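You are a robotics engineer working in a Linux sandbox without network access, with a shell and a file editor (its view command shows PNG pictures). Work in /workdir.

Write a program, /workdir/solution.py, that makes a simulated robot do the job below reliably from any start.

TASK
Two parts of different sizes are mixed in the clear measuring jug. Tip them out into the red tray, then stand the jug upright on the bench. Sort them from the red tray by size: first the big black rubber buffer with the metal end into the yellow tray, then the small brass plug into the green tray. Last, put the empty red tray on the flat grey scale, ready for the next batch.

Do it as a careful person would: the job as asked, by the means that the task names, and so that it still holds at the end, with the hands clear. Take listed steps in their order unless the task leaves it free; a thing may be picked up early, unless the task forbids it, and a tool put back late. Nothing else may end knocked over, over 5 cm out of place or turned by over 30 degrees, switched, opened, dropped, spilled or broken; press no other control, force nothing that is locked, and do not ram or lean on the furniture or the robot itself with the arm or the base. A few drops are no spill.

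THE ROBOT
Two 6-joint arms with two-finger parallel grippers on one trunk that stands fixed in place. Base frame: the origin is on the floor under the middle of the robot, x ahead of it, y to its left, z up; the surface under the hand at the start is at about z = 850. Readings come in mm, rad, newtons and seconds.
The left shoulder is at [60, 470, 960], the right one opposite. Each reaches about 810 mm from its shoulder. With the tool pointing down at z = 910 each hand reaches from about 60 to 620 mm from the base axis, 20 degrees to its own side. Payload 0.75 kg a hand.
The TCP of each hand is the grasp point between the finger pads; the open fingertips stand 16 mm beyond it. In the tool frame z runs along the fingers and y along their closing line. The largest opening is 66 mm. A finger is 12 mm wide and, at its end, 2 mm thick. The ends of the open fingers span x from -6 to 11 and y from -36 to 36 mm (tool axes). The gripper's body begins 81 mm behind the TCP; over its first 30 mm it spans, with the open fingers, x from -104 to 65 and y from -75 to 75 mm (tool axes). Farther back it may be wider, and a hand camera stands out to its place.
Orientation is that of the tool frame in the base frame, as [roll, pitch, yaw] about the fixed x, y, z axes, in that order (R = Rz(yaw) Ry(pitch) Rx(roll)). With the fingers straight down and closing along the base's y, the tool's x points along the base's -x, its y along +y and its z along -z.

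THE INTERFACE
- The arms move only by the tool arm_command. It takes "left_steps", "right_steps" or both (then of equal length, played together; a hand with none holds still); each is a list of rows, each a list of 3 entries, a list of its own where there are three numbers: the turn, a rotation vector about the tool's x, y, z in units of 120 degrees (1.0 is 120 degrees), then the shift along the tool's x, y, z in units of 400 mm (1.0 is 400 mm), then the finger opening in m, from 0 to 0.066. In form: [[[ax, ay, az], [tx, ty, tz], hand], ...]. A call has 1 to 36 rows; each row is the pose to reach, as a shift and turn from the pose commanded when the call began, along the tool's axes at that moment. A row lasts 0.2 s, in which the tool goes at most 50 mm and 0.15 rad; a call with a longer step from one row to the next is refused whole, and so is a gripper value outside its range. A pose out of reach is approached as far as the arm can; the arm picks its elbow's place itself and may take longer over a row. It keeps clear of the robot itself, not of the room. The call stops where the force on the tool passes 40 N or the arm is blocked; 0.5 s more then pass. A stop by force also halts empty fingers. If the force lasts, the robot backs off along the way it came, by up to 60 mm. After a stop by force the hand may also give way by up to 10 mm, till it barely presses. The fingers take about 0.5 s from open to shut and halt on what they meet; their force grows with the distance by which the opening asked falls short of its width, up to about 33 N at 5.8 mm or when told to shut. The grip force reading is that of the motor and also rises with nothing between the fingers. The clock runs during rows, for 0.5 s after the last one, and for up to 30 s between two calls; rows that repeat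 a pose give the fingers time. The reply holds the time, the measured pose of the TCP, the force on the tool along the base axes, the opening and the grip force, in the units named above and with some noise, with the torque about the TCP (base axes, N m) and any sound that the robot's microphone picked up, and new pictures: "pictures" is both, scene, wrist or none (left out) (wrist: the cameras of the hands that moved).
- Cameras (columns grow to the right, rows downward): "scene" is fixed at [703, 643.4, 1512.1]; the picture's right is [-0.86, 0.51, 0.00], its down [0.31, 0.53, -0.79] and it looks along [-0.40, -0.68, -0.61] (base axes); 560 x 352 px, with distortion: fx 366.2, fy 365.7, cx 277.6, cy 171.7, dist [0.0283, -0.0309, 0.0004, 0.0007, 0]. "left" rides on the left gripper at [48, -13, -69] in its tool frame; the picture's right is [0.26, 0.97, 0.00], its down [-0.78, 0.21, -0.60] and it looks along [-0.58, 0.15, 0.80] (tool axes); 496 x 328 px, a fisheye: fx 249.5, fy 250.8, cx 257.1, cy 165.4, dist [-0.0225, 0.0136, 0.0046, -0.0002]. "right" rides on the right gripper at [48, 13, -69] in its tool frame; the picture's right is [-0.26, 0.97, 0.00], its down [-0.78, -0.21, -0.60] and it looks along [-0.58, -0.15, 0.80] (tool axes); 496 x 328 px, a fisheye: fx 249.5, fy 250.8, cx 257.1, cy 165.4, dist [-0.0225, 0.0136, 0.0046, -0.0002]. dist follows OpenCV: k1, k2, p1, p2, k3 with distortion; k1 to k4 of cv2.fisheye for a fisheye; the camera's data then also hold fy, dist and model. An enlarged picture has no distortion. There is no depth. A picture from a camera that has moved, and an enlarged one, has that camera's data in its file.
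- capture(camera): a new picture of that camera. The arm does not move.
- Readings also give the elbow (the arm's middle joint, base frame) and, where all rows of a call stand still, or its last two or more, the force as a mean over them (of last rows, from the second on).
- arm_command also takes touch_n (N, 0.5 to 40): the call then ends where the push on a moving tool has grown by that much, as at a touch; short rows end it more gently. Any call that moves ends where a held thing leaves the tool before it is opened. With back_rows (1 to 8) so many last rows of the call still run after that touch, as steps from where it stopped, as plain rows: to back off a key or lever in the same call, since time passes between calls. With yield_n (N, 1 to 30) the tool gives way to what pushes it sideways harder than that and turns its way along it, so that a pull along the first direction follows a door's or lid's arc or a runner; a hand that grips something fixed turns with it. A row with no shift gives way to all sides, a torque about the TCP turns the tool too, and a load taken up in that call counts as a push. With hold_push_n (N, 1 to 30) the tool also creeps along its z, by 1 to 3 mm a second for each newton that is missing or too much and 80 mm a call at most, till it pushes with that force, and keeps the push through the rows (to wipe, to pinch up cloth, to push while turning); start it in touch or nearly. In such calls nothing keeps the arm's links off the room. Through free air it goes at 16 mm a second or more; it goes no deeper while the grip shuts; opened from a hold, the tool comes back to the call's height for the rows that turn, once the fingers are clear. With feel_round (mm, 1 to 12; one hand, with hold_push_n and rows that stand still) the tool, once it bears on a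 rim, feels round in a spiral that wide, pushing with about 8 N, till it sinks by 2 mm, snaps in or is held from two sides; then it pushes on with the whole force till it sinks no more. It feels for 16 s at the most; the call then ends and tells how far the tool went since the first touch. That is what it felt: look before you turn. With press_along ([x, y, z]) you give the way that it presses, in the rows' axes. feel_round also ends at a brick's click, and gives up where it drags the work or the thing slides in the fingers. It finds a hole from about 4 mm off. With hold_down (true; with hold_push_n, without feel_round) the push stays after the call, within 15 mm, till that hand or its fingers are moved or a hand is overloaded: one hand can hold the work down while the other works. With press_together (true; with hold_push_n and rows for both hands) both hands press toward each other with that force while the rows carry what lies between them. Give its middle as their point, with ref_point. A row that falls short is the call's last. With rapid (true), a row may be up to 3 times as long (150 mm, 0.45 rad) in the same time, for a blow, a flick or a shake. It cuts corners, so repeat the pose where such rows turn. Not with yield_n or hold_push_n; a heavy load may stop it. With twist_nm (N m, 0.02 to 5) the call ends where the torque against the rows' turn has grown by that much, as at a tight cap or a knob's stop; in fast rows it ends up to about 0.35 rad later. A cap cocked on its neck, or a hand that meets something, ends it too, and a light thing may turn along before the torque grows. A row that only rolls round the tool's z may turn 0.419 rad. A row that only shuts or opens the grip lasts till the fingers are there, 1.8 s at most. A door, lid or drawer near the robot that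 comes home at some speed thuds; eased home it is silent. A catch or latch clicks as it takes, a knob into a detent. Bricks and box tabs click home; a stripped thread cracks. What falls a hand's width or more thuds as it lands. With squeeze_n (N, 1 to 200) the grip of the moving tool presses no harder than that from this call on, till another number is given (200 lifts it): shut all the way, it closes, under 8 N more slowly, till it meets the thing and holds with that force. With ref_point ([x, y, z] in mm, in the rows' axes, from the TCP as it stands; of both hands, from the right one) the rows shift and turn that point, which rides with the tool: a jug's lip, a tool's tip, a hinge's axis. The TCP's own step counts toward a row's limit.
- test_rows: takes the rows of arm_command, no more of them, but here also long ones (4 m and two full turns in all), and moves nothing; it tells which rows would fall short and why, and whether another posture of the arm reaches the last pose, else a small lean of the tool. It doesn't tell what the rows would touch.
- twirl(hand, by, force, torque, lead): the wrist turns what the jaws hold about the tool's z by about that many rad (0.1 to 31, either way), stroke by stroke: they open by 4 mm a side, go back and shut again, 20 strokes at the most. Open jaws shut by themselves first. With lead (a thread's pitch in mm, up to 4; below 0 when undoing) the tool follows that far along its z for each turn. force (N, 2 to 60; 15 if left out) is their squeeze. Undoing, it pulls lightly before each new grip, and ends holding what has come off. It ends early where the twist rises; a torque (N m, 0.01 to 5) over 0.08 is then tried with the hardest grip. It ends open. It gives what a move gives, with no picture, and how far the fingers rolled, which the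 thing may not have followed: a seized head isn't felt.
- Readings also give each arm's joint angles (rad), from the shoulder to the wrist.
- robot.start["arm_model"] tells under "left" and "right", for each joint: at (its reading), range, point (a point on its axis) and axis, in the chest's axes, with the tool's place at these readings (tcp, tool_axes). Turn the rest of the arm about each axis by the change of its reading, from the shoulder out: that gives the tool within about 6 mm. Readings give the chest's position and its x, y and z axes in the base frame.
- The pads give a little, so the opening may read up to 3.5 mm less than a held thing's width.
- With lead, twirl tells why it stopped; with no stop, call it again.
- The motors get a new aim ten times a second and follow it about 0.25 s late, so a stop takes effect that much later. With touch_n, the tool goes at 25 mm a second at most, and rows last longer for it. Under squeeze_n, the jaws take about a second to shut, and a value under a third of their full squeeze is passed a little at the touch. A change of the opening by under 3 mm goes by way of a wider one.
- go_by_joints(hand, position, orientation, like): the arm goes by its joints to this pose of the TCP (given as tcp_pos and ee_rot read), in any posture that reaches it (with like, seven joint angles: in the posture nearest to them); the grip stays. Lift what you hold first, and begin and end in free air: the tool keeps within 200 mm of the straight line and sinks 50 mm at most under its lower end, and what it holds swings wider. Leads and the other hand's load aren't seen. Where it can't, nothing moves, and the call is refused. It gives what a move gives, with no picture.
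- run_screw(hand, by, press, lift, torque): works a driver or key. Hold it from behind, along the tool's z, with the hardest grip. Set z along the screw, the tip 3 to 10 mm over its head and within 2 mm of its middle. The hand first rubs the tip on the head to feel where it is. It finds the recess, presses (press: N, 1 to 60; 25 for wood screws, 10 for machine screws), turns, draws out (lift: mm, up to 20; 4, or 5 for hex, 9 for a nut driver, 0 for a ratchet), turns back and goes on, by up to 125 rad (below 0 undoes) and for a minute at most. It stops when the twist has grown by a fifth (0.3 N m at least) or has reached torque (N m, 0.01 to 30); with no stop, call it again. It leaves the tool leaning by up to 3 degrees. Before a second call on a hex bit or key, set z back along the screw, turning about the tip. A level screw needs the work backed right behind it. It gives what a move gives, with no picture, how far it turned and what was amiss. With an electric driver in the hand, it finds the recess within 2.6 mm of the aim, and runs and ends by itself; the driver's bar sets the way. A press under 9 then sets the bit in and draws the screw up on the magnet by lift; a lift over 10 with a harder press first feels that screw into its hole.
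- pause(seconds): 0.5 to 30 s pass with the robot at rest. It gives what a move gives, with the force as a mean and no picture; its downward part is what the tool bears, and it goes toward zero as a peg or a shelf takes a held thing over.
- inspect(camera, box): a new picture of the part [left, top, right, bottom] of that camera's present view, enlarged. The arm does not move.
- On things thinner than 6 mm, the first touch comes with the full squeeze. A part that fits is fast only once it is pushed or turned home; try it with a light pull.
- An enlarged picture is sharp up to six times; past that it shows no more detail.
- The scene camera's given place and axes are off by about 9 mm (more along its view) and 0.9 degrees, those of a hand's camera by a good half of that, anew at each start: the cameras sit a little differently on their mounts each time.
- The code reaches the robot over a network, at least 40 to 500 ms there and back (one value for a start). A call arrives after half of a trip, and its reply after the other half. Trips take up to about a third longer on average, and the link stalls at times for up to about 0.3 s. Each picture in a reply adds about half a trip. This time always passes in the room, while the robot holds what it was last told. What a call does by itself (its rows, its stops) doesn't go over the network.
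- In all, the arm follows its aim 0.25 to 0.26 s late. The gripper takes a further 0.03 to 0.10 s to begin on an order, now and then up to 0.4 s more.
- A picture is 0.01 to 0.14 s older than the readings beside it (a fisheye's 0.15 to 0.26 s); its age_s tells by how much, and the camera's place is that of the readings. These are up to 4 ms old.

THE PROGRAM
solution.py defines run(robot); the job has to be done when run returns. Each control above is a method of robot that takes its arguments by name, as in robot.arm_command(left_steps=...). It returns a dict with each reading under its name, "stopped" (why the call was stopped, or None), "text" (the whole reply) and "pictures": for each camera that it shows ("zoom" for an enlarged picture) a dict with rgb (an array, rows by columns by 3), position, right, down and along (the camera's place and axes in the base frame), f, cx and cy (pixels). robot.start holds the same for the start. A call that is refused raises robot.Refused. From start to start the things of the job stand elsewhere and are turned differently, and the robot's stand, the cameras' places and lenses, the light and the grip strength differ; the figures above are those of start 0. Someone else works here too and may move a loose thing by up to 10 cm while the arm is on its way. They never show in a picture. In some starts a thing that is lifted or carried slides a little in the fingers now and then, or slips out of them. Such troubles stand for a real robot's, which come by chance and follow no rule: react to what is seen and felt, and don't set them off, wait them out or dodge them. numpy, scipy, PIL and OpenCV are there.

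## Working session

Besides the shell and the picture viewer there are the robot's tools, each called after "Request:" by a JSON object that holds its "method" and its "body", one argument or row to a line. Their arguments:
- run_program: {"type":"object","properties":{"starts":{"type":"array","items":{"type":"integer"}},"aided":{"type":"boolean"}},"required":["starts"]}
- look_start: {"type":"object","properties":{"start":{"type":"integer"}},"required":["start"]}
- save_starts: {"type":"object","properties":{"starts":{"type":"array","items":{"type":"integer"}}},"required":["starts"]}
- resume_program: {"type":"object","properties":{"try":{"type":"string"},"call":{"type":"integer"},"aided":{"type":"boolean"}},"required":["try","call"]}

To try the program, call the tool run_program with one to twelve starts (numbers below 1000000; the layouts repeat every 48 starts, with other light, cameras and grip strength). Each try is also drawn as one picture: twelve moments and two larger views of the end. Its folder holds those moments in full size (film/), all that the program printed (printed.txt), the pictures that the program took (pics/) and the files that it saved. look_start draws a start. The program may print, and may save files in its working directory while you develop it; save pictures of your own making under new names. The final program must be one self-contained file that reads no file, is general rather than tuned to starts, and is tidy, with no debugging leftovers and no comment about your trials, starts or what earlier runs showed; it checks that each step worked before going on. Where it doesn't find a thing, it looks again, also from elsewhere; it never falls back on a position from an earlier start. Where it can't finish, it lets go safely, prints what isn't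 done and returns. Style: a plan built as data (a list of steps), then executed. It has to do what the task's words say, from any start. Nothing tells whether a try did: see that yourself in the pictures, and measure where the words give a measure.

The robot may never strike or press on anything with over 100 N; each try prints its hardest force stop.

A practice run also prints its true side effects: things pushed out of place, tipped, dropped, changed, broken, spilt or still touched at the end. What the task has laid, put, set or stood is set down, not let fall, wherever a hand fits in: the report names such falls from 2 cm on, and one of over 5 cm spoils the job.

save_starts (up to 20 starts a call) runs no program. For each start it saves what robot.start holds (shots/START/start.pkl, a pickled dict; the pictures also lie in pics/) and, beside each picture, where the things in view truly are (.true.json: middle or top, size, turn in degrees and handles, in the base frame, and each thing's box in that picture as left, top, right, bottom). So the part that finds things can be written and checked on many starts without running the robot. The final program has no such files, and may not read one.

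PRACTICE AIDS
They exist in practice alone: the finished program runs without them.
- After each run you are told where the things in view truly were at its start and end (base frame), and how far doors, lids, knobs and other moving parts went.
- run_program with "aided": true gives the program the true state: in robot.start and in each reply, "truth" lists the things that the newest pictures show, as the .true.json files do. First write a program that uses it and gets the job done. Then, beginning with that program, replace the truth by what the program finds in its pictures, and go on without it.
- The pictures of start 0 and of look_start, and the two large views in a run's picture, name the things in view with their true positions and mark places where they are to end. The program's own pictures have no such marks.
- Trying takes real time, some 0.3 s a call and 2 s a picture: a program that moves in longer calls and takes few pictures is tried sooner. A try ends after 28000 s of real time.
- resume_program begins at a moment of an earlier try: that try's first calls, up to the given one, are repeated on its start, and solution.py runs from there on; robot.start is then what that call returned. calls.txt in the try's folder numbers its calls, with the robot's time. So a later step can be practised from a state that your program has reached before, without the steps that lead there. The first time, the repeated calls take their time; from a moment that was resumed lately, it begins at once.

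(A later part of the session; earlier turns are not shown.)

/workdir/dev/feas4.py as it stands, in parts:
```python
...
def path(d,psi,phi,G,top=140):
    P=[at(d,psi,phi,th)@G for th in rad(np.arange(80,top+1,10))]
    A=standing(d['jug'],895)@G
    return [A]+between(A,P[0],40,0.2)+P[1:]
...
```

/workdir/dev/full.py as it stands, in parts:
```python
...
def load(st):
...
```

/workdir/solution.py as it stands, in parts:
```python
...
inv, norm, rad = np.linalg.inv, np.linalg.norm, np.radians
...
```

Request:
{"method": "run_program", "body": {
  "starts": [5000,5007]
}}

```text
start 5000: the program ran to its end; ended at 387 s after 137 calls; force stops 0; side effects: none; picture: runs/038_start5000/film.png
truly, at the start (base frame, mm): measuring jug middle [431.0, 285.0, 922.0], turned -90.0 degrees; parts tray middle [358.0, 20.0, 867.0], turned 180.0 degrees; packing top top [650.0, 145.0, 850.0], turned -90.0 degrees; rubber buffer middle [431.0, 280.0, 879.0], turned -90.0 degrees; parts tray middle [615.0, 252.0, 867.0], turned -172.0 degrees; brass plug middle [431.0, 320.0, 869.0], turned -90.0 degrees; parts tray middle [635.0, 55.0, 867.0], turned 88.0 degrees; flat scale pan top [489.0, -150.0, 868.0], turned -90.0 degrees; emergency stop button middle [540.0, -425.0, 920.0], slid to 0.0 (shut 0.0, open 8.0); reset button middle [540.0, -493.0, 901.0], slid to -0.0 (shut 0.0, open 4.0); stop button middle [540.0, -561.0, 901.0], slid to -0.0 (shut 0.0, open 4.0); start button middle [540.0, -629.0, 901.0], slid to -0.0 (shut 0.0, open 4.0); roller direction switch middle [610.0, -493.0, 907.0], turned to 90.0 degrees (shut 0.0, open 90.0); main switch middle [610.0, -425.0, 908.0], turned to 90.0 degrees (shut 0.0, open 90.0); flat scale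 tare button middle [385.0, -205.0, 869.0], slid to -0.0 (shut 0.0, open 2.0); mode switch middle [610.0, -561.0, 907.0], turned to 0.0 degrees (shut 0.0, open 90.0)
truly, at the end (base frame, mm): measuring jug middle [461.0, 440.0, 922.0], turned -81.0 degrees; parts tray middle [488.0, -152.0, 885.0], turned 90.0 degrees; packing top top [650.0, 145.0, 850.0], turned -90.0 degrees; rubber buffer middle [624.0, 239.0, 873.0], turned 8.0 degrees; parts tray middle [615.0, 252.0, 867.0], turned -172.0 degrees; brass plug middle [629.0, 67.0, 867.0], turned -98.0 degrees; parts tray middle [635.0, 55.0, 867.0], turned 88.0 degrees; flat scale pan top [489.0, -150.0, 868.0], turned -90.0 degrees; emergency stop button middle [540.0, -425.0, 920.0], slid to 0.0 (shut 0.0, open 8.0); reset button middle [540.0, -493.0, 901.0], slid to -0.0 (shut 0.0, open 4.0); stop button middle [540.0, -561.0, 901.0], slid to -0.0 (shut 0.0, open 4.0); start button middle [540.0, -629.0, 901.0], slid to -0.0 (shut 0.0, open 4.0); flat scale tare button middle [385.0, -205.0, 869.0], slid to -0.0 (shut 0.0, open 2.0); microfibre cloth middle [565.0, 544.0, 862.0]; roller direction switch middle [610.0, -493.0, 907.0], turned to 90.0 degrees (shut 0.0, open 90.0); main switch middle [610.0, -425.0, 908.0], turned to 90.0 degrees (shut 0.0, open 90.0)
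truly, parts that move: emergency stop button slides from 0 (shut) to 8 (open) mm: 0 at the start, 0 to 0 on the way, 0 at the end; reset button slides from 0 (shut) to 4 (open) mm: -0 at the start, -0 to -0 on the way, -0 at the end; stop button slides from 0 (shut) to 4 (open) mm: -0 at the start, -0 to -0 on the way, -0 at the end; start button slides from 0 (shut) to 4 (open) mm: -0 at the start, -0 to -0 on the way, -0 at the end; roller direction switch turns from 0 (shut) to 90 (open) degrees: 90 at the start, 90 to 90 on the way, 90 at the end; main switch turns from 0 (shut) to 90 (open) degrees: 90 at the start, 90 to 90 on the way, 90 at the end; flat scale tare button slides from 0 (shut) to 2 (open) mm: -0 at the start, -0 to -0 on the way, -0 at the end; mode switch turns from 0 (shut) to 90 (open) degrees: 0 at the start, 0 to 0 on the way, 0 at the end
Done.

start 5007: the program ran to its end; ended at 412 s after 141 calls; force stops 1, the hardest at 40 N; side effects: none; picture: runs/038_start5007/film.png
truly, at the start (base frame, mm): measuring jug middle [361.0, 235.0, 922.0], turned -90.0 degrees; parts tray middle [387.0, -9.0, 867.0], turned -86.0 degrees; packing top top [600.0, 95.0, 850.0], turned -90.0 degrees; rubber buffer middle [361.0, 230.0, 879.0], turned -90.0 degrees; parts tray middle [555.0, 155.0, 867.0], turned 85.0 degrees; brass plug middle [361.0, 270.0, 869.0], turned -90.0 degrees; parts tray middle [551.0, -33.0, 867.0], turned -1.0 degrees; flat scale pan top [419.0, -200.0, 868.0], turned -90.0 degrees; flat scale middle [401.0, -200.0, 859.0], turned -90.0 degrees; flat scale tare button middle [315.0, -255.0, 869.0], slid to -0.0 (shut 0.0, open 2.0)
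truly, at the end (base frame, mm): measuring jug middle [377.0, 386.0, 922.0], turned -89.0 degrees; parts tray middle [420.0, -199.0, 885.0], turned -90.0 degrees; packing top top [600.0, 95.0, 850.0], turned -90.0 degrees; rubber buffer middle [558.0, 154.0, 873.0], turned -93.0 degrees; parts tray middle [555.0, 155.0, 867.0], turned 85.0 degrees; brass plug middle [522.0, -9.0, 867.0], turned -68.0 degrees; parts tray middle [548.0, -34.0, 867.0], turned 0.0 degrees; flat scale pan top [419.0, -200.0, 868.0], turned -90.0 degrees; emergency stop button middle [490.0, -475.0, 920.0], slid to 0.0 (shut 0.0, open 8.0); sponge middle [331.0, 600.0, 866.0]; reset button middle [490.0, -543.0, 901.0], slid to -0.0 (shut 0.0, open 4.0); flat scale tare button middle [315.0, -255.0, 869.0], slid to -0.0 (shut 0.0, open 2.0); spray bottle middle [510.0, 630.0, 985.0], turned -70.0 degrees; stop button middle [490.0, -611.0, 901.0], slid to -0.0 (shut 0.0, open 4.0); main switch middle [560.0, -475.0, 908.0], turned to 90.0 degrees (shut 0.0, open 90.0); microfibre cloth middle [516.0, 494.0, 862.0]
truly, parts that move: flat scale tare button slides from 0 (shut) to 2 (open) mm: -0 at the start, -0 to -0 on the way, -0 at the end; stop button slides from 0 (shut) to 4 (open) mm: -0 at the start, -0 to -0 on the way, -0 at the end; main switch turns from 0 (shut) to 90 (open) degrees: 90 at the start, 90 to 90 on the way, 90 at the end; start button slides from 0 (shut) to 4 (open) mm: -0 at the start, -0 to -0 on the way, -0 at the end; mode switch turns from 0 (shut) to 90 (open) degrees: 0 at the start, 0 to 0 on the way, 0 at the end; speed dial turns from 0 (shut) to 90 (open) degrees: 45 at the start, 45 to 45 on the way, 45 at the end; clamp switch turns from 0 (shut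) to 90 (open) degrees: 0 at the start, 0 to 0 on the way, 0 at the end; emergency stop button slides from 0 (shut) to 8 (open) mm: 0 at the start, 0 to 0 on the way, 0 at the end
Done.
```

```bash
cd /workdir && grep -n -B4 -A4 STOPPED runs/038_start5007/notes.txt | cut -c1-260; python - <<'EOF'
import pickle, numpy as np, sys
sys.path.insert(0,'.')
import solution
for s in (5007,5000):
    class U(pickle.Unpickler):
        def find_class(self,m,n):
            try: return super().find_class(m,n)
            except Exception: return getattr(solution,n)
    LOG,JL,KEPT=U(open(f'runs/038_start{s}/log.pkl','rb')).load()
    print('==',s)
    for i,(n,kw,r) in enumerate(LOG):
        if n=='arm_command':
            h='left' if 'left_steps' in kw else 'right'
            f=np.array(r[h+'_ft_force'])
            if r['stopped'] or np.linalg.norm(f)>14:
                print(i,h,len(kw[h+'_steps']),r[h+'_tcp_pos'],f,np.round(r[h+'_joint angles'],2),r['stopped'])
EOF
```

```text
59-[93] plan_grasp plug (5.90 left <[437.5  77.2 877.9] tilt160 yaw78> 39.00 30.00)
60-[99] follow left touch err [ 1.1  0.2 -1.3]
61-[100] close_in left err [0.3 0.8 2.1] gap 29.90
62-[103] look left g  red [412.4  18.3 -89. ]
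63:[104] STOPPED stopped in row 3 (left hand): the force on the tool passed its limit at 40 N (the readings are from after the stop); the commanded pose is now the measured one
64-[107] follow left touch err [ 0.9 -0.4 -0.7]
65-[110] put_down left <[533.9 -11.4 881.2] tilt150 yaw101>
66-[111] look left g  red [412.5  18.3 -89. ]
67-[112] fit_part plug 1 <[531.3  -4.2 868.8] tilt100 yaw43> 0.85
== 5007
7 left 10 [327.0, 208.9, 1188.3] [-11.2   7.  -12.5] [0.62 0.1  0.   1.03 0.32 1.95 1.49] None
9 left 15 [269.8, 209.9, 1102.5] [  9.6 -13.1   9.6] [ 0.99 -0.12  0.    1.57 -0.16  1.63  0.88] None
18 left 3 [348.6, 156.1, 945.7] [-7.  13.1  2.5] [ 1.23  0.21  0.    2.08 -1.32  1.05 -0.96] None
22 left 9 [369.8, 155.5, 1017.9] [  1.5   0.1 -14.7] [ 1.17  0.09  0.    1.94 -1.18  1.08 -1.25] None
23 left 16 [388.9, -70.3, 1100.2] [-7.  20.6 -4.7] [ 1.22  0.41  0.    1.39 -1.53  0.65 -0.24] None
27 left 12 [387.0, -71.6, 1041.9] [  7.8 -17.8  -6.7] [ 1.21  0.53  0.    1.6  -2.27  0.83  0.98] None
29 left 12 [389.9, -53.5, 1039.2] [  7.7 -17.8  -7.9] [ 1.19  0.51  0.    1.68 -2.36  0.9   1.16] None
31 left 12 [391.1, -36.3, 1041.1] [  7.9 -19.9  -9.8] [ 1.17  0.48  0.    1.75 -2.42  0.96  1.33] None
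33 left 12 [391.0, -16.4, 1051.0] [  7.  -17.7  -8.7] [ 1.16  0.46  0.    1.81 -2.48  1.07  1.49] None
35 left 13 [408.1, 26.3, 1045.4] [  6.6 -15.4  -8.1] [ 1.08  0.43  0.    1.94 -2.58  1.16  1.69] None
40 left 18 [387.1, 306.4, 1034.7] [  9.2 -13.2  -0.5] [ 0.86 -0.31  0.    2.34 -1.28  0.82 -1.33] None
45 left 7 [339.3, 301.4, 960.6] [ 10.9 -10.   -6.3] [ 1.04 -0.22  0.    2.54 -1.44  0.92 -0.94] None
46 left 3 [338.7, 302.1, 963.1] [  8.3 -10.9  -5.8] [ 1.05 -0.22  0.    2.55 -1.44  0.92 -0.95] None
47 left 2 [326.3, 301.6, 970.5] [  8.7 -11.   -4.6] [ 1.1  -0.27  0.    2.55 -1.38  0.96 -0.98] None
50 left 16 [366.1, 20.5, 1035.1] [-12.2  23.3 -10.2] [ 1.11  0.49  0.    1.03 -0.4   1.39 -2.2 ] None
53 left 4 [367.3, 25.8, 1029.5] [ 11.2 -25.4   6.8] [ 1.11  0.48  0.    1.05 -0.4   1.39 -2.2 ] None
59 left 11 [415.2, 121.8, 1055.6] [ 17.7 -17.8   8.7] [ 0.77  0.36  0.    1.11  0.01  1.48 -1.99] None
65 left 2 [377.5, 46.9, 936.1] [ 11.5 -23.6   3.6] [ 1.09  0.81  0.    0.79 -0.44  1.73 -0.18] None
66 left 3 [377.1, 47.7, 935.5] [-8.3 17.  -7. ] [ 1.09  0.81  0.    0.79 -0.44  1.73 -0.18] None
67 left 4 [380.5, 51.5, 916.9] [ 13.5 -26.9   1.3] [ 1.08  0.81  0.    0.86 -0.44  1.67 -0.16] None
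68 left 3 [387.5, 60.2, 900.9] [ 14.4 -29.7   0.2] [ 1.06  0.81  0.    0.92 -0.44  1.62 -0.15] None
69 left 3 [390.3, 63.3, 894.8] [ 15.1 -27.7  -0.5] [ 1.05  0.8   0.    0.96 -0.44  1.58 -0.14] None
79 left 7 [537.0, 167.8, 930.6] [ 21.7 -11.8  -1.3] [ 0.56  0.53  0.    1.28 -0.01  0.97 -2.55] None
80 left 3 [534.5, 169.5, 934.3] [ 22.1 -13.2   0.7] [ 0.56  0.52  0.    1.3  -0.01  0.97 -2.55] None
84 right 20 [395.2, -22.2, 1039.4] [-17.9 -18.8 -10.3] [0.79 0.58 0.   0.86 0.41 1.48 1.78] None
91 left 19 [417.6, 67.7, 934.8] [-11.3  15.8  -0.4] [ 0.92  0.7   0.    0.94 -0.2   1.51 -0.86] None
94 left 3 [418.1, 63.4, 933.9] [-16.8  24.2  -5.6] [ 0.97  0.74  0.    0.9  -0.34  1.54 -0.78] None
95 left 3 [418.5, 64.7, 930.7] [-13.1  22.3  -3.9] [ 0.97  0.75  0.    0.9  -0.35  1.56 -0.76] None
102 left 14 [527.8, -14.2, 935.5] [ 23.3 -24.9   3.6] [ 0.8   0.92  0.    0.61 -0.    1.09 -0.46] None
104 left 6 [525.7, -11.6, 948.7] [ 5.3 -5.3  5.8] [ 0.8   0.88  0.    0.63 -0.01  1.1  -0.46] stopped in row 3 (left hand): the force on the tool passed its limit at 40 N (the readings are from after the stop); the commanded pose is now the measured one
105 left 12 [526.5, -12.6, 899.3] [ 22.1 -22.3   1.6] [ 0.8   0.94  0.    0.67 -0.    1.04 -0.46] None
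106 left 4 [525.1, -11.0, 880.0] [ 13.9 -13.8   3.4] [ 0.8   0.94  0.    0.74 -0.    0.98 -0.46] None
107 left 5 [527.1, -13.8, 880.0] [ 19.3 -19.    4.7] [ 0.8   0.94  0.    0.74 -0.01  0.95 -0.46] None
110 left 3 [507.1, 7.3, 933.5] [ 21.2 -19.9   2.4] [ 0.8   0.74  0.    0.94 -0.01  0.94 -0.46] None
114 right 28 [341.0, -218.0, 1163.8] [-8.  -8.  -8.8] [ 0.71 -0.16  0.    1.46  0.04  1.44  2.66] None
118 left 19 [404.5, 52.2, 1040.3] [-19.2  19.8 -11. ] [0.76 0.54 0.   0.9  0.34 1.52 1.61] None
121 right 21 [342.6, -4.1, 946.1] [-16.5 -25.7  -7.1] [ 1.02  0.78  0.    0.74  0.02  1.67 -0.56] None
124 right 4 [346.9, -7.8, 924.9] [16.3 26.3  3.9] [ 1.    0.78  0.    0.81  0.04  1.6  -0.58] None
138 right 13 [402.2, -217.6, 1085.6] [-11.7 -12.3  -9.4] [ 0.76  0.17  0.    1.3  -0.27  1.6  -1.97] None
== 5000
8 left 15 [337.9, 276.6, 1103.3] [12.2 -8.8  7.7] [ 0.67 -0.17  0.    1.62 -0.1   1.52  0.14] None
12 left 35 [344.5, 203.7, 1054.6] [  3.5 -14.3   0.7] [ 1.14 -0.22  0.    2.17 -1.19  0.93 -1.59] None
17 left 3 [400.5, 197.3, 946.1] [-8.8 11.2  1.9] [ 0.98  0.09  0.    2.23 -1.59  0.73 -1.14] None
19 left 4 [418.0, 197.4, 933.1] [-9.4  9.8  3.7] [ 0.94  0.16  0.    2.2  -1.64  0.7  -1.11] None
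22 left 16 [345.5, -47.4, 1104.8] [-3.7 18.1 -5.2] [ 1.27  0.27  0.    1.6  -1.63  0.65 -0.32] None
26 left 12 [346.7, -48.8, 1043.2] [  4.6 -17.6  -4.3] [ 1.26  0.4   0.    1.78 -2.29  0.86  0.81] None
28 left 12 [349.2, -28.6, 1041.4] [  5.1 -17.   -4.4] [ 1.24  0.38  0.    1.86 -2.36  0.93  0.99] None
30 left 12 [351.7, -11.5, 1038.7] [  5.1 -13.6  -6.1] [ 1.23  0.38  0.    1.93 -2.41  1.02  1.15] None
32 left 12 [354.0, 7.1, 1039.0] [  5.9 -16.1  -8.3] [ 1.21  0.37  0.    2.   -2.48  1.11  1.32] None
34 left 12 [359.2, 31.6, 1036.1] [  4.2 -14.2  -8.1] [ 1.18  0.36  0.    2.07 -2.52  1.2   1.46] None
44 left 7 [413.9, 350.2, 958.2] [14.  -6.5 -5.9] [ 0.66 -0.15  0.    2.48 -1.64  0.65 -1.18] None
45 left 3 [412.4, 348.1, 960.5] [11.8 -7.2 -3.9] [ 0.67 -0.16  0.    2.48 -1.64  0.66 -1.16] None
46 left 2 [401.6, 347.3, 968.3] [13.4 -7.7 -4.3] [ 0.7  -0.21  0.    2.49 -1.58  0.68 -1.2 ] None
49 left 14 [318.9, 29.6, 1037.5] [-6.9 20.2 -7.8] [ 1.2   0.34  0.    1.26 -0.43  1.3  -2.35] None
58 left 7 [411.7, 79.2, 1058.7] [-15.   15.6 -10.1] [ 0.86  0.35  0.    1.14 -0.07  1.31 -2.64] None
78 left 7 [594.7, 254.5, 934.8] [21.9 -9.3 -1.5] [ 0.39  0.54  0.    1.26 -0.01  0.94 -1.18] None
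82 left 24 [334.6, 34.6, 1044.0] [-9.  20.6 -8. ] [ 1.14  0.39  0.    1.14 -0.37  1.4  -2.18] None
85 left 9 [227.3, 32.6, 1016.6] [ -0.1 -20.3   0.6] [ 1.55  0.3   0.    1.58 -0.94  1.33 -2.11] None
91 left 2 [337.2, 36.0, 929.8] [ 15.6 -24.1   1.5] [ 1.    0.64  0.    1.06  0.01  1.49 -1.46] None
92 left 3 [337.2, 38.0, 933.7] [ 15.3 -24.1   1.8] [ 1.    0.61  0.    1.08  0.    1.48 -1.46] None
97 left 5 [333.8, 39.2, 877.5] [ 5.7 -9.5  9.5] [ 1.    0.65  0.    1.2   0.01  1.32 -1.46] None
99 left 22 [622.2, 74.2, 939.5] [-13.8   9.5  -1.6] [0.61 0.85 0.   0.78 0.02 0.85 0.34] None
105 left 7 [590.9, 97.8, 934.1] [ 22.3 -16.1  -0.6] [0.61 0.67 0.   1.13 0.02 0.67 0.33] None
110 right 35 [360.0, -205.1, 1164.5] [-10.7 -15.1 -12.6] [ 0.92  0.19  0.    1.03 -0.43  1.91 -1.71] None
114 left 18 [361.7, 42.9, 1038.2] [-18.6  20.4 -11.1] [0.82 0.57 0.   0.86 0.37 1.66 1.02] None
117 right 36 [349.1, -94.1, 968.8] [-12.9 -17.4  -5.4] [ 0.91  0.42  0.    1.29  0.01  1.43 -1.83] None
118 right 7 [359.9, -38.5, 942.3] [ -8.6 -11.4  -0.8] [ 0.96  0.65  0.    0.99  0.01  1.51 -2.18] None
127 right 15 [428.6, -149.2, 941.2] [14.4 13.6 -1.9] [ 0.7   0.49  0.    1.27  0.03  1.39 -0.87] None
129 right 4 [429.4, -149.3, 939.3] [-11.  -11.   -1.1] [ 0.7   0.49  0.    1.27  0.03  1.38 -0.87] None
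```

```bash
cd /workdir && cp final_036.py solution.py && cat src/i_grips.py && grep -n -A14 "^def ease" src/a_geom.py; ls runs/038_start5007/pics | grep left.png | tr '\n' ' '; sed -n 98,112p runs/038_start5007/calls.txt
```

```text
# ---------------------------------------------------------------- choosing how to take and leave things

WALL_DEPTH, WALL_GAP = 15.0, 16.0
Grasp = namedtuple("Grasp", "merit hand pose gap width")
# Where a part can be pinched, as (place on its axis, height over its axis, width): across it, and by its ends.
ACROSS = {"buffer": [(z, 0, 40) for z in (-22, -16, -10, -3)] + [(12, 0, 8), (19, 0, 8)],
          "plug": [(-12, 0, 31), (-8, 0, 31), (3, 0, 24), (7, 0, 24), (12, 0, 24)]}
ENDS = {"buffer": [(-10, 14, 30), (0, 0, 50)], "plug": [(0, 4, 30)]}
# How deep the tips go past such a place, how far aside, and how much wider than the part they open on each side.
PINCHES = list(itertools.product((4, 8, 12), (0, -3, 3), (1.2, 2, 3.2, 4.5, 7)))
# Points on a shut finger from the middle of its tip, the same whichever way round the hand is.
FINGER_SKIN = np.array([(x * (5 + 0.3 * back), outer * (1.2 + 0.39 * back), -back)
                        for back in (0, 3, 6, 9, 12, 16, 20, 25, 31, 38, 48, 60)
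                        for x, outer in ((-1, 0), (0, 0), (1, 0), (-1, 1), (1, 1))])


def from_part(name, pose, points):
    x, y, z = np.moveaxis(carry(inv(pose), points), -1, 0)
    return np.min([beyond(np.hypot(x, y) - rod.radius, abs(z - (rod.low + rod.high) / 2) - (rod.high - rod.low) / 2)
                   for rod in PARTS[name]], axis=0)


def from_trays(trays, place, points):
    """How far points are from the trays; the one that holds the place counts as a pit, the others as blocks."""
    distance = np.full(points.shape[:-1], np.inf)
    for pose in trays.values():
        if (depth := depth_in(pose, place)) > -90:
            x, y, z = np.moveaxis(carry(inv(pose), points), -1, 0)
            out = abs(x) - TRAY_HALF[0], abs(y) - TRAY_HALF[1]
            sides = [-np.maximum(*out) - TRAY_WALL] if depth > 0 else out
            distance = np.minimum(distance, beyond(*sides, z - TRAY_HEIGHT))
    return distance


def from_all(trays, parts, place, points):
    return np.min([from_trays(trays, place, points)] + [from_part(*part, points) for part in parts.items()], axis=0)


def finger_skin(gaps):
    """For each gap, points on both fingers, from the middle between their tips."""
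    one = FINGER_SKIN + np.multiply.outer(gaps, (0, 0.5, 0))[..., None, :]
    return np.concatenate([one, one * (1, -1, 1)], axis=-2)


def tool_poses(axes, tips):
    """The two tool poses whose fingers lie along these axes with the middle between their tips at a point."""
    return [frame(axes @ turn_z(flip), tips) @ frame(position=-PAD - FINGER_TIP * UP) for flip in (0, np.pi)]


def pinch_axes(name, pose, steepness):
    """Tool axes, at least so steep, with which a part might be pinched, each with the places that suit it."""
    lines = [(way, ACROSS[name]) for way in ring(1, 0, 48)[:24] @ pose[:3, :3].T] + [(pose[:3, 2], ENDS[name])]
    for closing, sites in lines:
        down = unit(closing * closing[2] - UP)
        for lean in rad(np.arange(-40, 41, 8)):
            along = turn(lean * closing) @ down
            if along[2] < -steepness:
                yield np.c_[np.cross(closing, along), closing, along], sites


def plan_grasp(cell, name, pose, others, favoured=(), near=None):
    """The surest grasp of a part among other parts, or None. Grasps like those tried there in vain count for less.

    If an arm is near, only grasps much as it stands are weighed.
    """
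    trays, place, grasps = cell.trays, pose[:3, 3], []
    tried = [tool for part, tool in cell.tried if part == name and norm(tool[:3, 3] - place) < 50]
    for axes, sites in pinch_axes(name, pose, 0.68 if near else 0.75):
        if near and min(norm(turn_vector(near.aim[:3, :3].T @ axes @ turn_z(flip))) for flip in (0, np.pi)) > 0.25:
            continue
        z, over, width, depth, aside, margin = np.array([(*site, *way) for site in sites for way in PINCHES]).T
        tips = place + np.outer(z, pose[:3, 2]) + np.outer(depth - over, axes[:, 2]) + np.outer(aside, axes[:, 0])
        skin = finger_skin(width + 2 * margin)
        points = tips[:, None] + skin @ axes.T
        room = from_all(trays, others, place, points)
        room = np.minimum(room - 0.06 * skin[..., 2], points[..., 2] - floor_at(trays, place) + 1)
        room = np.minimum(room, from_part(name, pose, points) + 0.3).min(1)
        lever = norm(np.cross(tips - np.outer(depth, axes[:, 2]) - carry(pose, (0, 0, -4)), axes[:, 1]), axis=1)
        merits = (room.clip(max=3.5) + 0.25 * room.clip(3.5, 7) + 0.15 * depth.clip(max=10) - 0.05 * lever
                  - 0.15 * abs(aside) - 0.7 * (width < 10) - 0.7 * (width > 45)
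                  - 2 * (1 + axes[2, 2]) - 2 * axes[2, 1] ** 2)
        merits -= 1.2 * sum((abs(np.diag(tool[:3, :3].T @ axes)) > 0.95).all() for tool in tried)
        k = merits.argmax()
        for arm, tool in itertools.product([near] if near else cell.arms.values(), tool_poses(axes, tips[k])):
            if room[k] < -2.5 or near and near.aim[:3, 0] @ tool[:3, 0] < 0:
                continue
            comfort = min(arm.comfort(tool), arm.comfort(backed(tool, HOVER)), arm.comfort(shifted(tool, 45 * UP)))
            if comfort > 0.1:
                merit = merits[k] + 1.5 * min(comfort, 0.7) + 1.2 * (arm.hand in favoured) - 0.03 * arm.effort(tool)
                grasps.append(Grasp(merit, arm.hand, tool, width[k] + 2 * margin[k], width[k]))
    return max(grasps, key=lambda grasp: grasp.merit, default=None)


def plan_release(cell, arm, name, held, gap, tray, others):
    """The tool's pose that rests a held part on a tray's floor, with room to open the fingers to a gap; or None.

    At the edge of the arm's reach, where the hand has to lean far, the part may be a little over the floor.
    """
    best, heading = (-np.inf, None), heading_to(arm.hand, tray[:3, 3])
    for over, leans, xs, ys in ((1, (0, 12, 22, 30, 37, 44), (0, -25, 25, -48, 48), (0, -22, 22)),
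                                (10, (37, 43, 48, 53), (0, -20, 20, -40, 40, -55, 55), (0, -16, 16, -32, 32))):
        for lean, roll, x, y in itertools.product(rad(leans), rad(np.arange(0, 360, 30)), xs, ys):
            part = resting(name, leaning(heading, lean, roll) @ held[:3, :3], carry(tray, (x, y, 0)), TRAY_FLOOR + over)
            tool = part @ inv(held)
            if ease(arm.hand, tool) < 0.03:
                continue
            skin = carry(tool, finger_skin(gap) + PAD + FINGER_TIP * UP)
            rise = max(TRAY_FLOOR + 2 - skin[:, 2].min(), 0) * UP
            tool, points = shifted(tool, rise), np.vstack([skin, carry(part, PART_POINTS[name])]) + rise
            room = from_all(cell.trays, others, part[:3, 3], points).min()
            merit = (0.04 * min(room, 20) - 0.03 * (part[2, 3] + rise[2] - BENCH) - 0.004 * np.hypot(x, y)
                     - 0.03 * arm.effort(tool))
            if room > 3 and merit + 1 > best[0]:
                comfort = min(arm.comfort(pose) for pose in (tool, shifted(tool, 50 * UP), backed(tool, HOVER)))
                if comfort > 0.1:
                    best = max(best, (merit + min(comfort, 0.8) / 0.8, tool), key=lambda item: item[0])
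        if best[1] is not None:
            break
    return best[1]


def on_scale(scale, quarters):
    """A tray's pose on the middle of the scale's pan, turned by so many right angles."""
    return scale @ frame(turn_z(quarters * np.pi / 2))


def plan_tray_move(cell, name):
    """How to pinch a tray's wall and stand it on the scale: the hand, the grip in the tray's frame and its turn."""
    tray, best = cell.trays[name], (-np.inf, None)
    neighbours = {other: pose for other, pose in cell.trays.items() if other != name}
    for wall, along, lean in itertools.product(range(4), (0, -20, 20), rad([0, -12, 12, -24, 24, -34, 34])):
        side = turn_z(wall * np.pi / 2)
        tips = side @ (TRAY_HALF[wall % 2] - TRAY_WALL / 2, along, TRAY_HEIGHT - WALL_DEPTH)
        axes = side @ leaning(np.pi / 2, lean)
        room = from_trays(neighbours, tray[:3, 3], carry(tray, tips + finger_skin(WALL_GAP) @ axes.T)).min()
        for arm, grip, quarters in itertools.product(cell.arms.values(), tool_poses(axes, tips), range(4)):
            ends = [tray @ grip, on_scale(cell.scale, quarters) @ grip]
            if min(ease(arm.hand, pose) for pose in ends) < 0.03:
                continue
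            comfort = min(arm.comfort(pose) for pose in ends + [backed(end, HOVER) for end in ends])
            twist = abs(arm.joints(ends[0]) - arm.joints(ends[1])).max()
            merit = (min(comfort, 0.8) + 0.1 * min(room, 6) + 0.6 * (quarters % 2) + 0.3 * (wall % 2)
                     - 0.25 * twist - 0.008 * abs(along) - 0.3 * abs(lean) - 0.02 * arm.effort(ends[0]))
            if comfort > 0.1 and room > -1:
                best = max(best, (merit, (arm.hand, grip, quarters)), key=lambda item: item[0])
    return best[1]


173:def ease(hand, pose):
174-    """How far (rad) a pose is from joint stops, a stretched elbow and a straight wrist."""
175-    q = inverse(hand, pose)
176-    if q is None:
177-        return -1.0
178-    return min((q - JOINT_LOW).min(), (JOINT_HIGH - q).min(), (q[2] - 0.5) / 2, q[4] - 0.25)
179-
180-
181-def read_pose(reading, hand):
182-    return frame(Rotation.from_euler("xyz", reading[hand + "_ee_rot"]).as_matrix(), reading[hand + "_tcp_pos"])
183-
184-
185-def read_joints(reading, hand):
186-    return np.array(reading[hand + "_joint angles"])[[0, 1, 3, 4, 5, 6]]
187-
000_left.png 001_left.png 004_left.png 009_left.png 012_left.png 018_left.png 059_left.png 063_left.png 067_left.png 071_left.png 075_left.png 079_left.png 092_left.png 100_left.png 114_left.png 126_left.png 135_left.png 145_left.png 98 292.7 s arm_command
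99 294.5 s arm_command
100 296.5 s arm_command
101 298.7 s arm_command
102 303.3 s arm_command
103 303.6 s capture
104 305.7 s arm_command
105 308.9 s arm_command
106 310.5 s arm_command
107 312.4 s arm_command
108 314.6 s arm_command
109 316.7 s arm_command
110 318.1 s arm_command
111 318.5 s capture
112 319.9 s inspect
```

View /workdir/runs/038_start5007/pics/126_left.png

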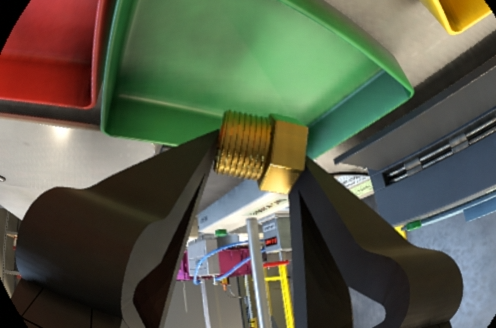

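View /workdir/runs/036_start5000/pics/122_left.png

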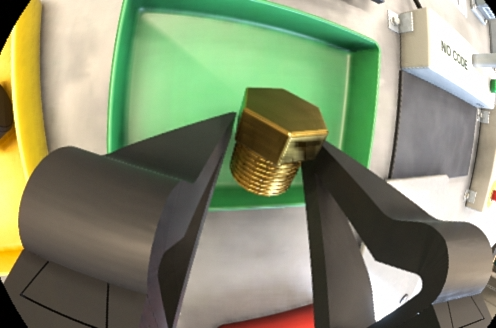

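```bash
cd /workdir && cat runs/036_start5000/pics/122_left.json | head -c 1200; echo; cat runs/038_start5007/pics/126_left.json | head -c 1200
```

```text
{"position": [626.3, 97.4, 1014.5], "right": [-0.0728, -0.9464, 0.3146], "down": [-0.9781, 0.1294, 0.1628], "along": [-0.1949, -0.2959, -0.9351], "f": 249.5, "cx": 257.1, "cy": 165.4, "fy": 250.8, "dist": [-0.0225, 0.0136, 0.0046, -0.0002], "model": "fisheye", "age_s": 0.214}
{"position": [481.6, 47.0, 971.9], "right": [0.8254, 0.5548, 0.1045], "down": [0.1481, -0.3914, 0.9082], "along": [0.5448, -0.7342, -0.4052], "f": 249.5, "cx": 257.1, "cy": 165.4, "fy": 250.8, "dist": [-0.0225, 0.0136, 0.0046, -0.0002], "model": "fisheye", "age_s": 0.206}
```

```bash
cd /workdir && cmp solution.py final_036.py && echo final; ls runs | grep -c start6; ls runs shots 2>/dev/null | grep -E '(start|^)60[0-9][0-9]$'; python -c "print([s%48 for s in (5000,5004,5007,5011,5016,5020,5023,5028,5030,5034,5041,5045)], 6000%48)"
```

```text
final
3
[8, 12, 15, 19, 24, 28, 31, 36, 38, 42, 1, 5] 0
```

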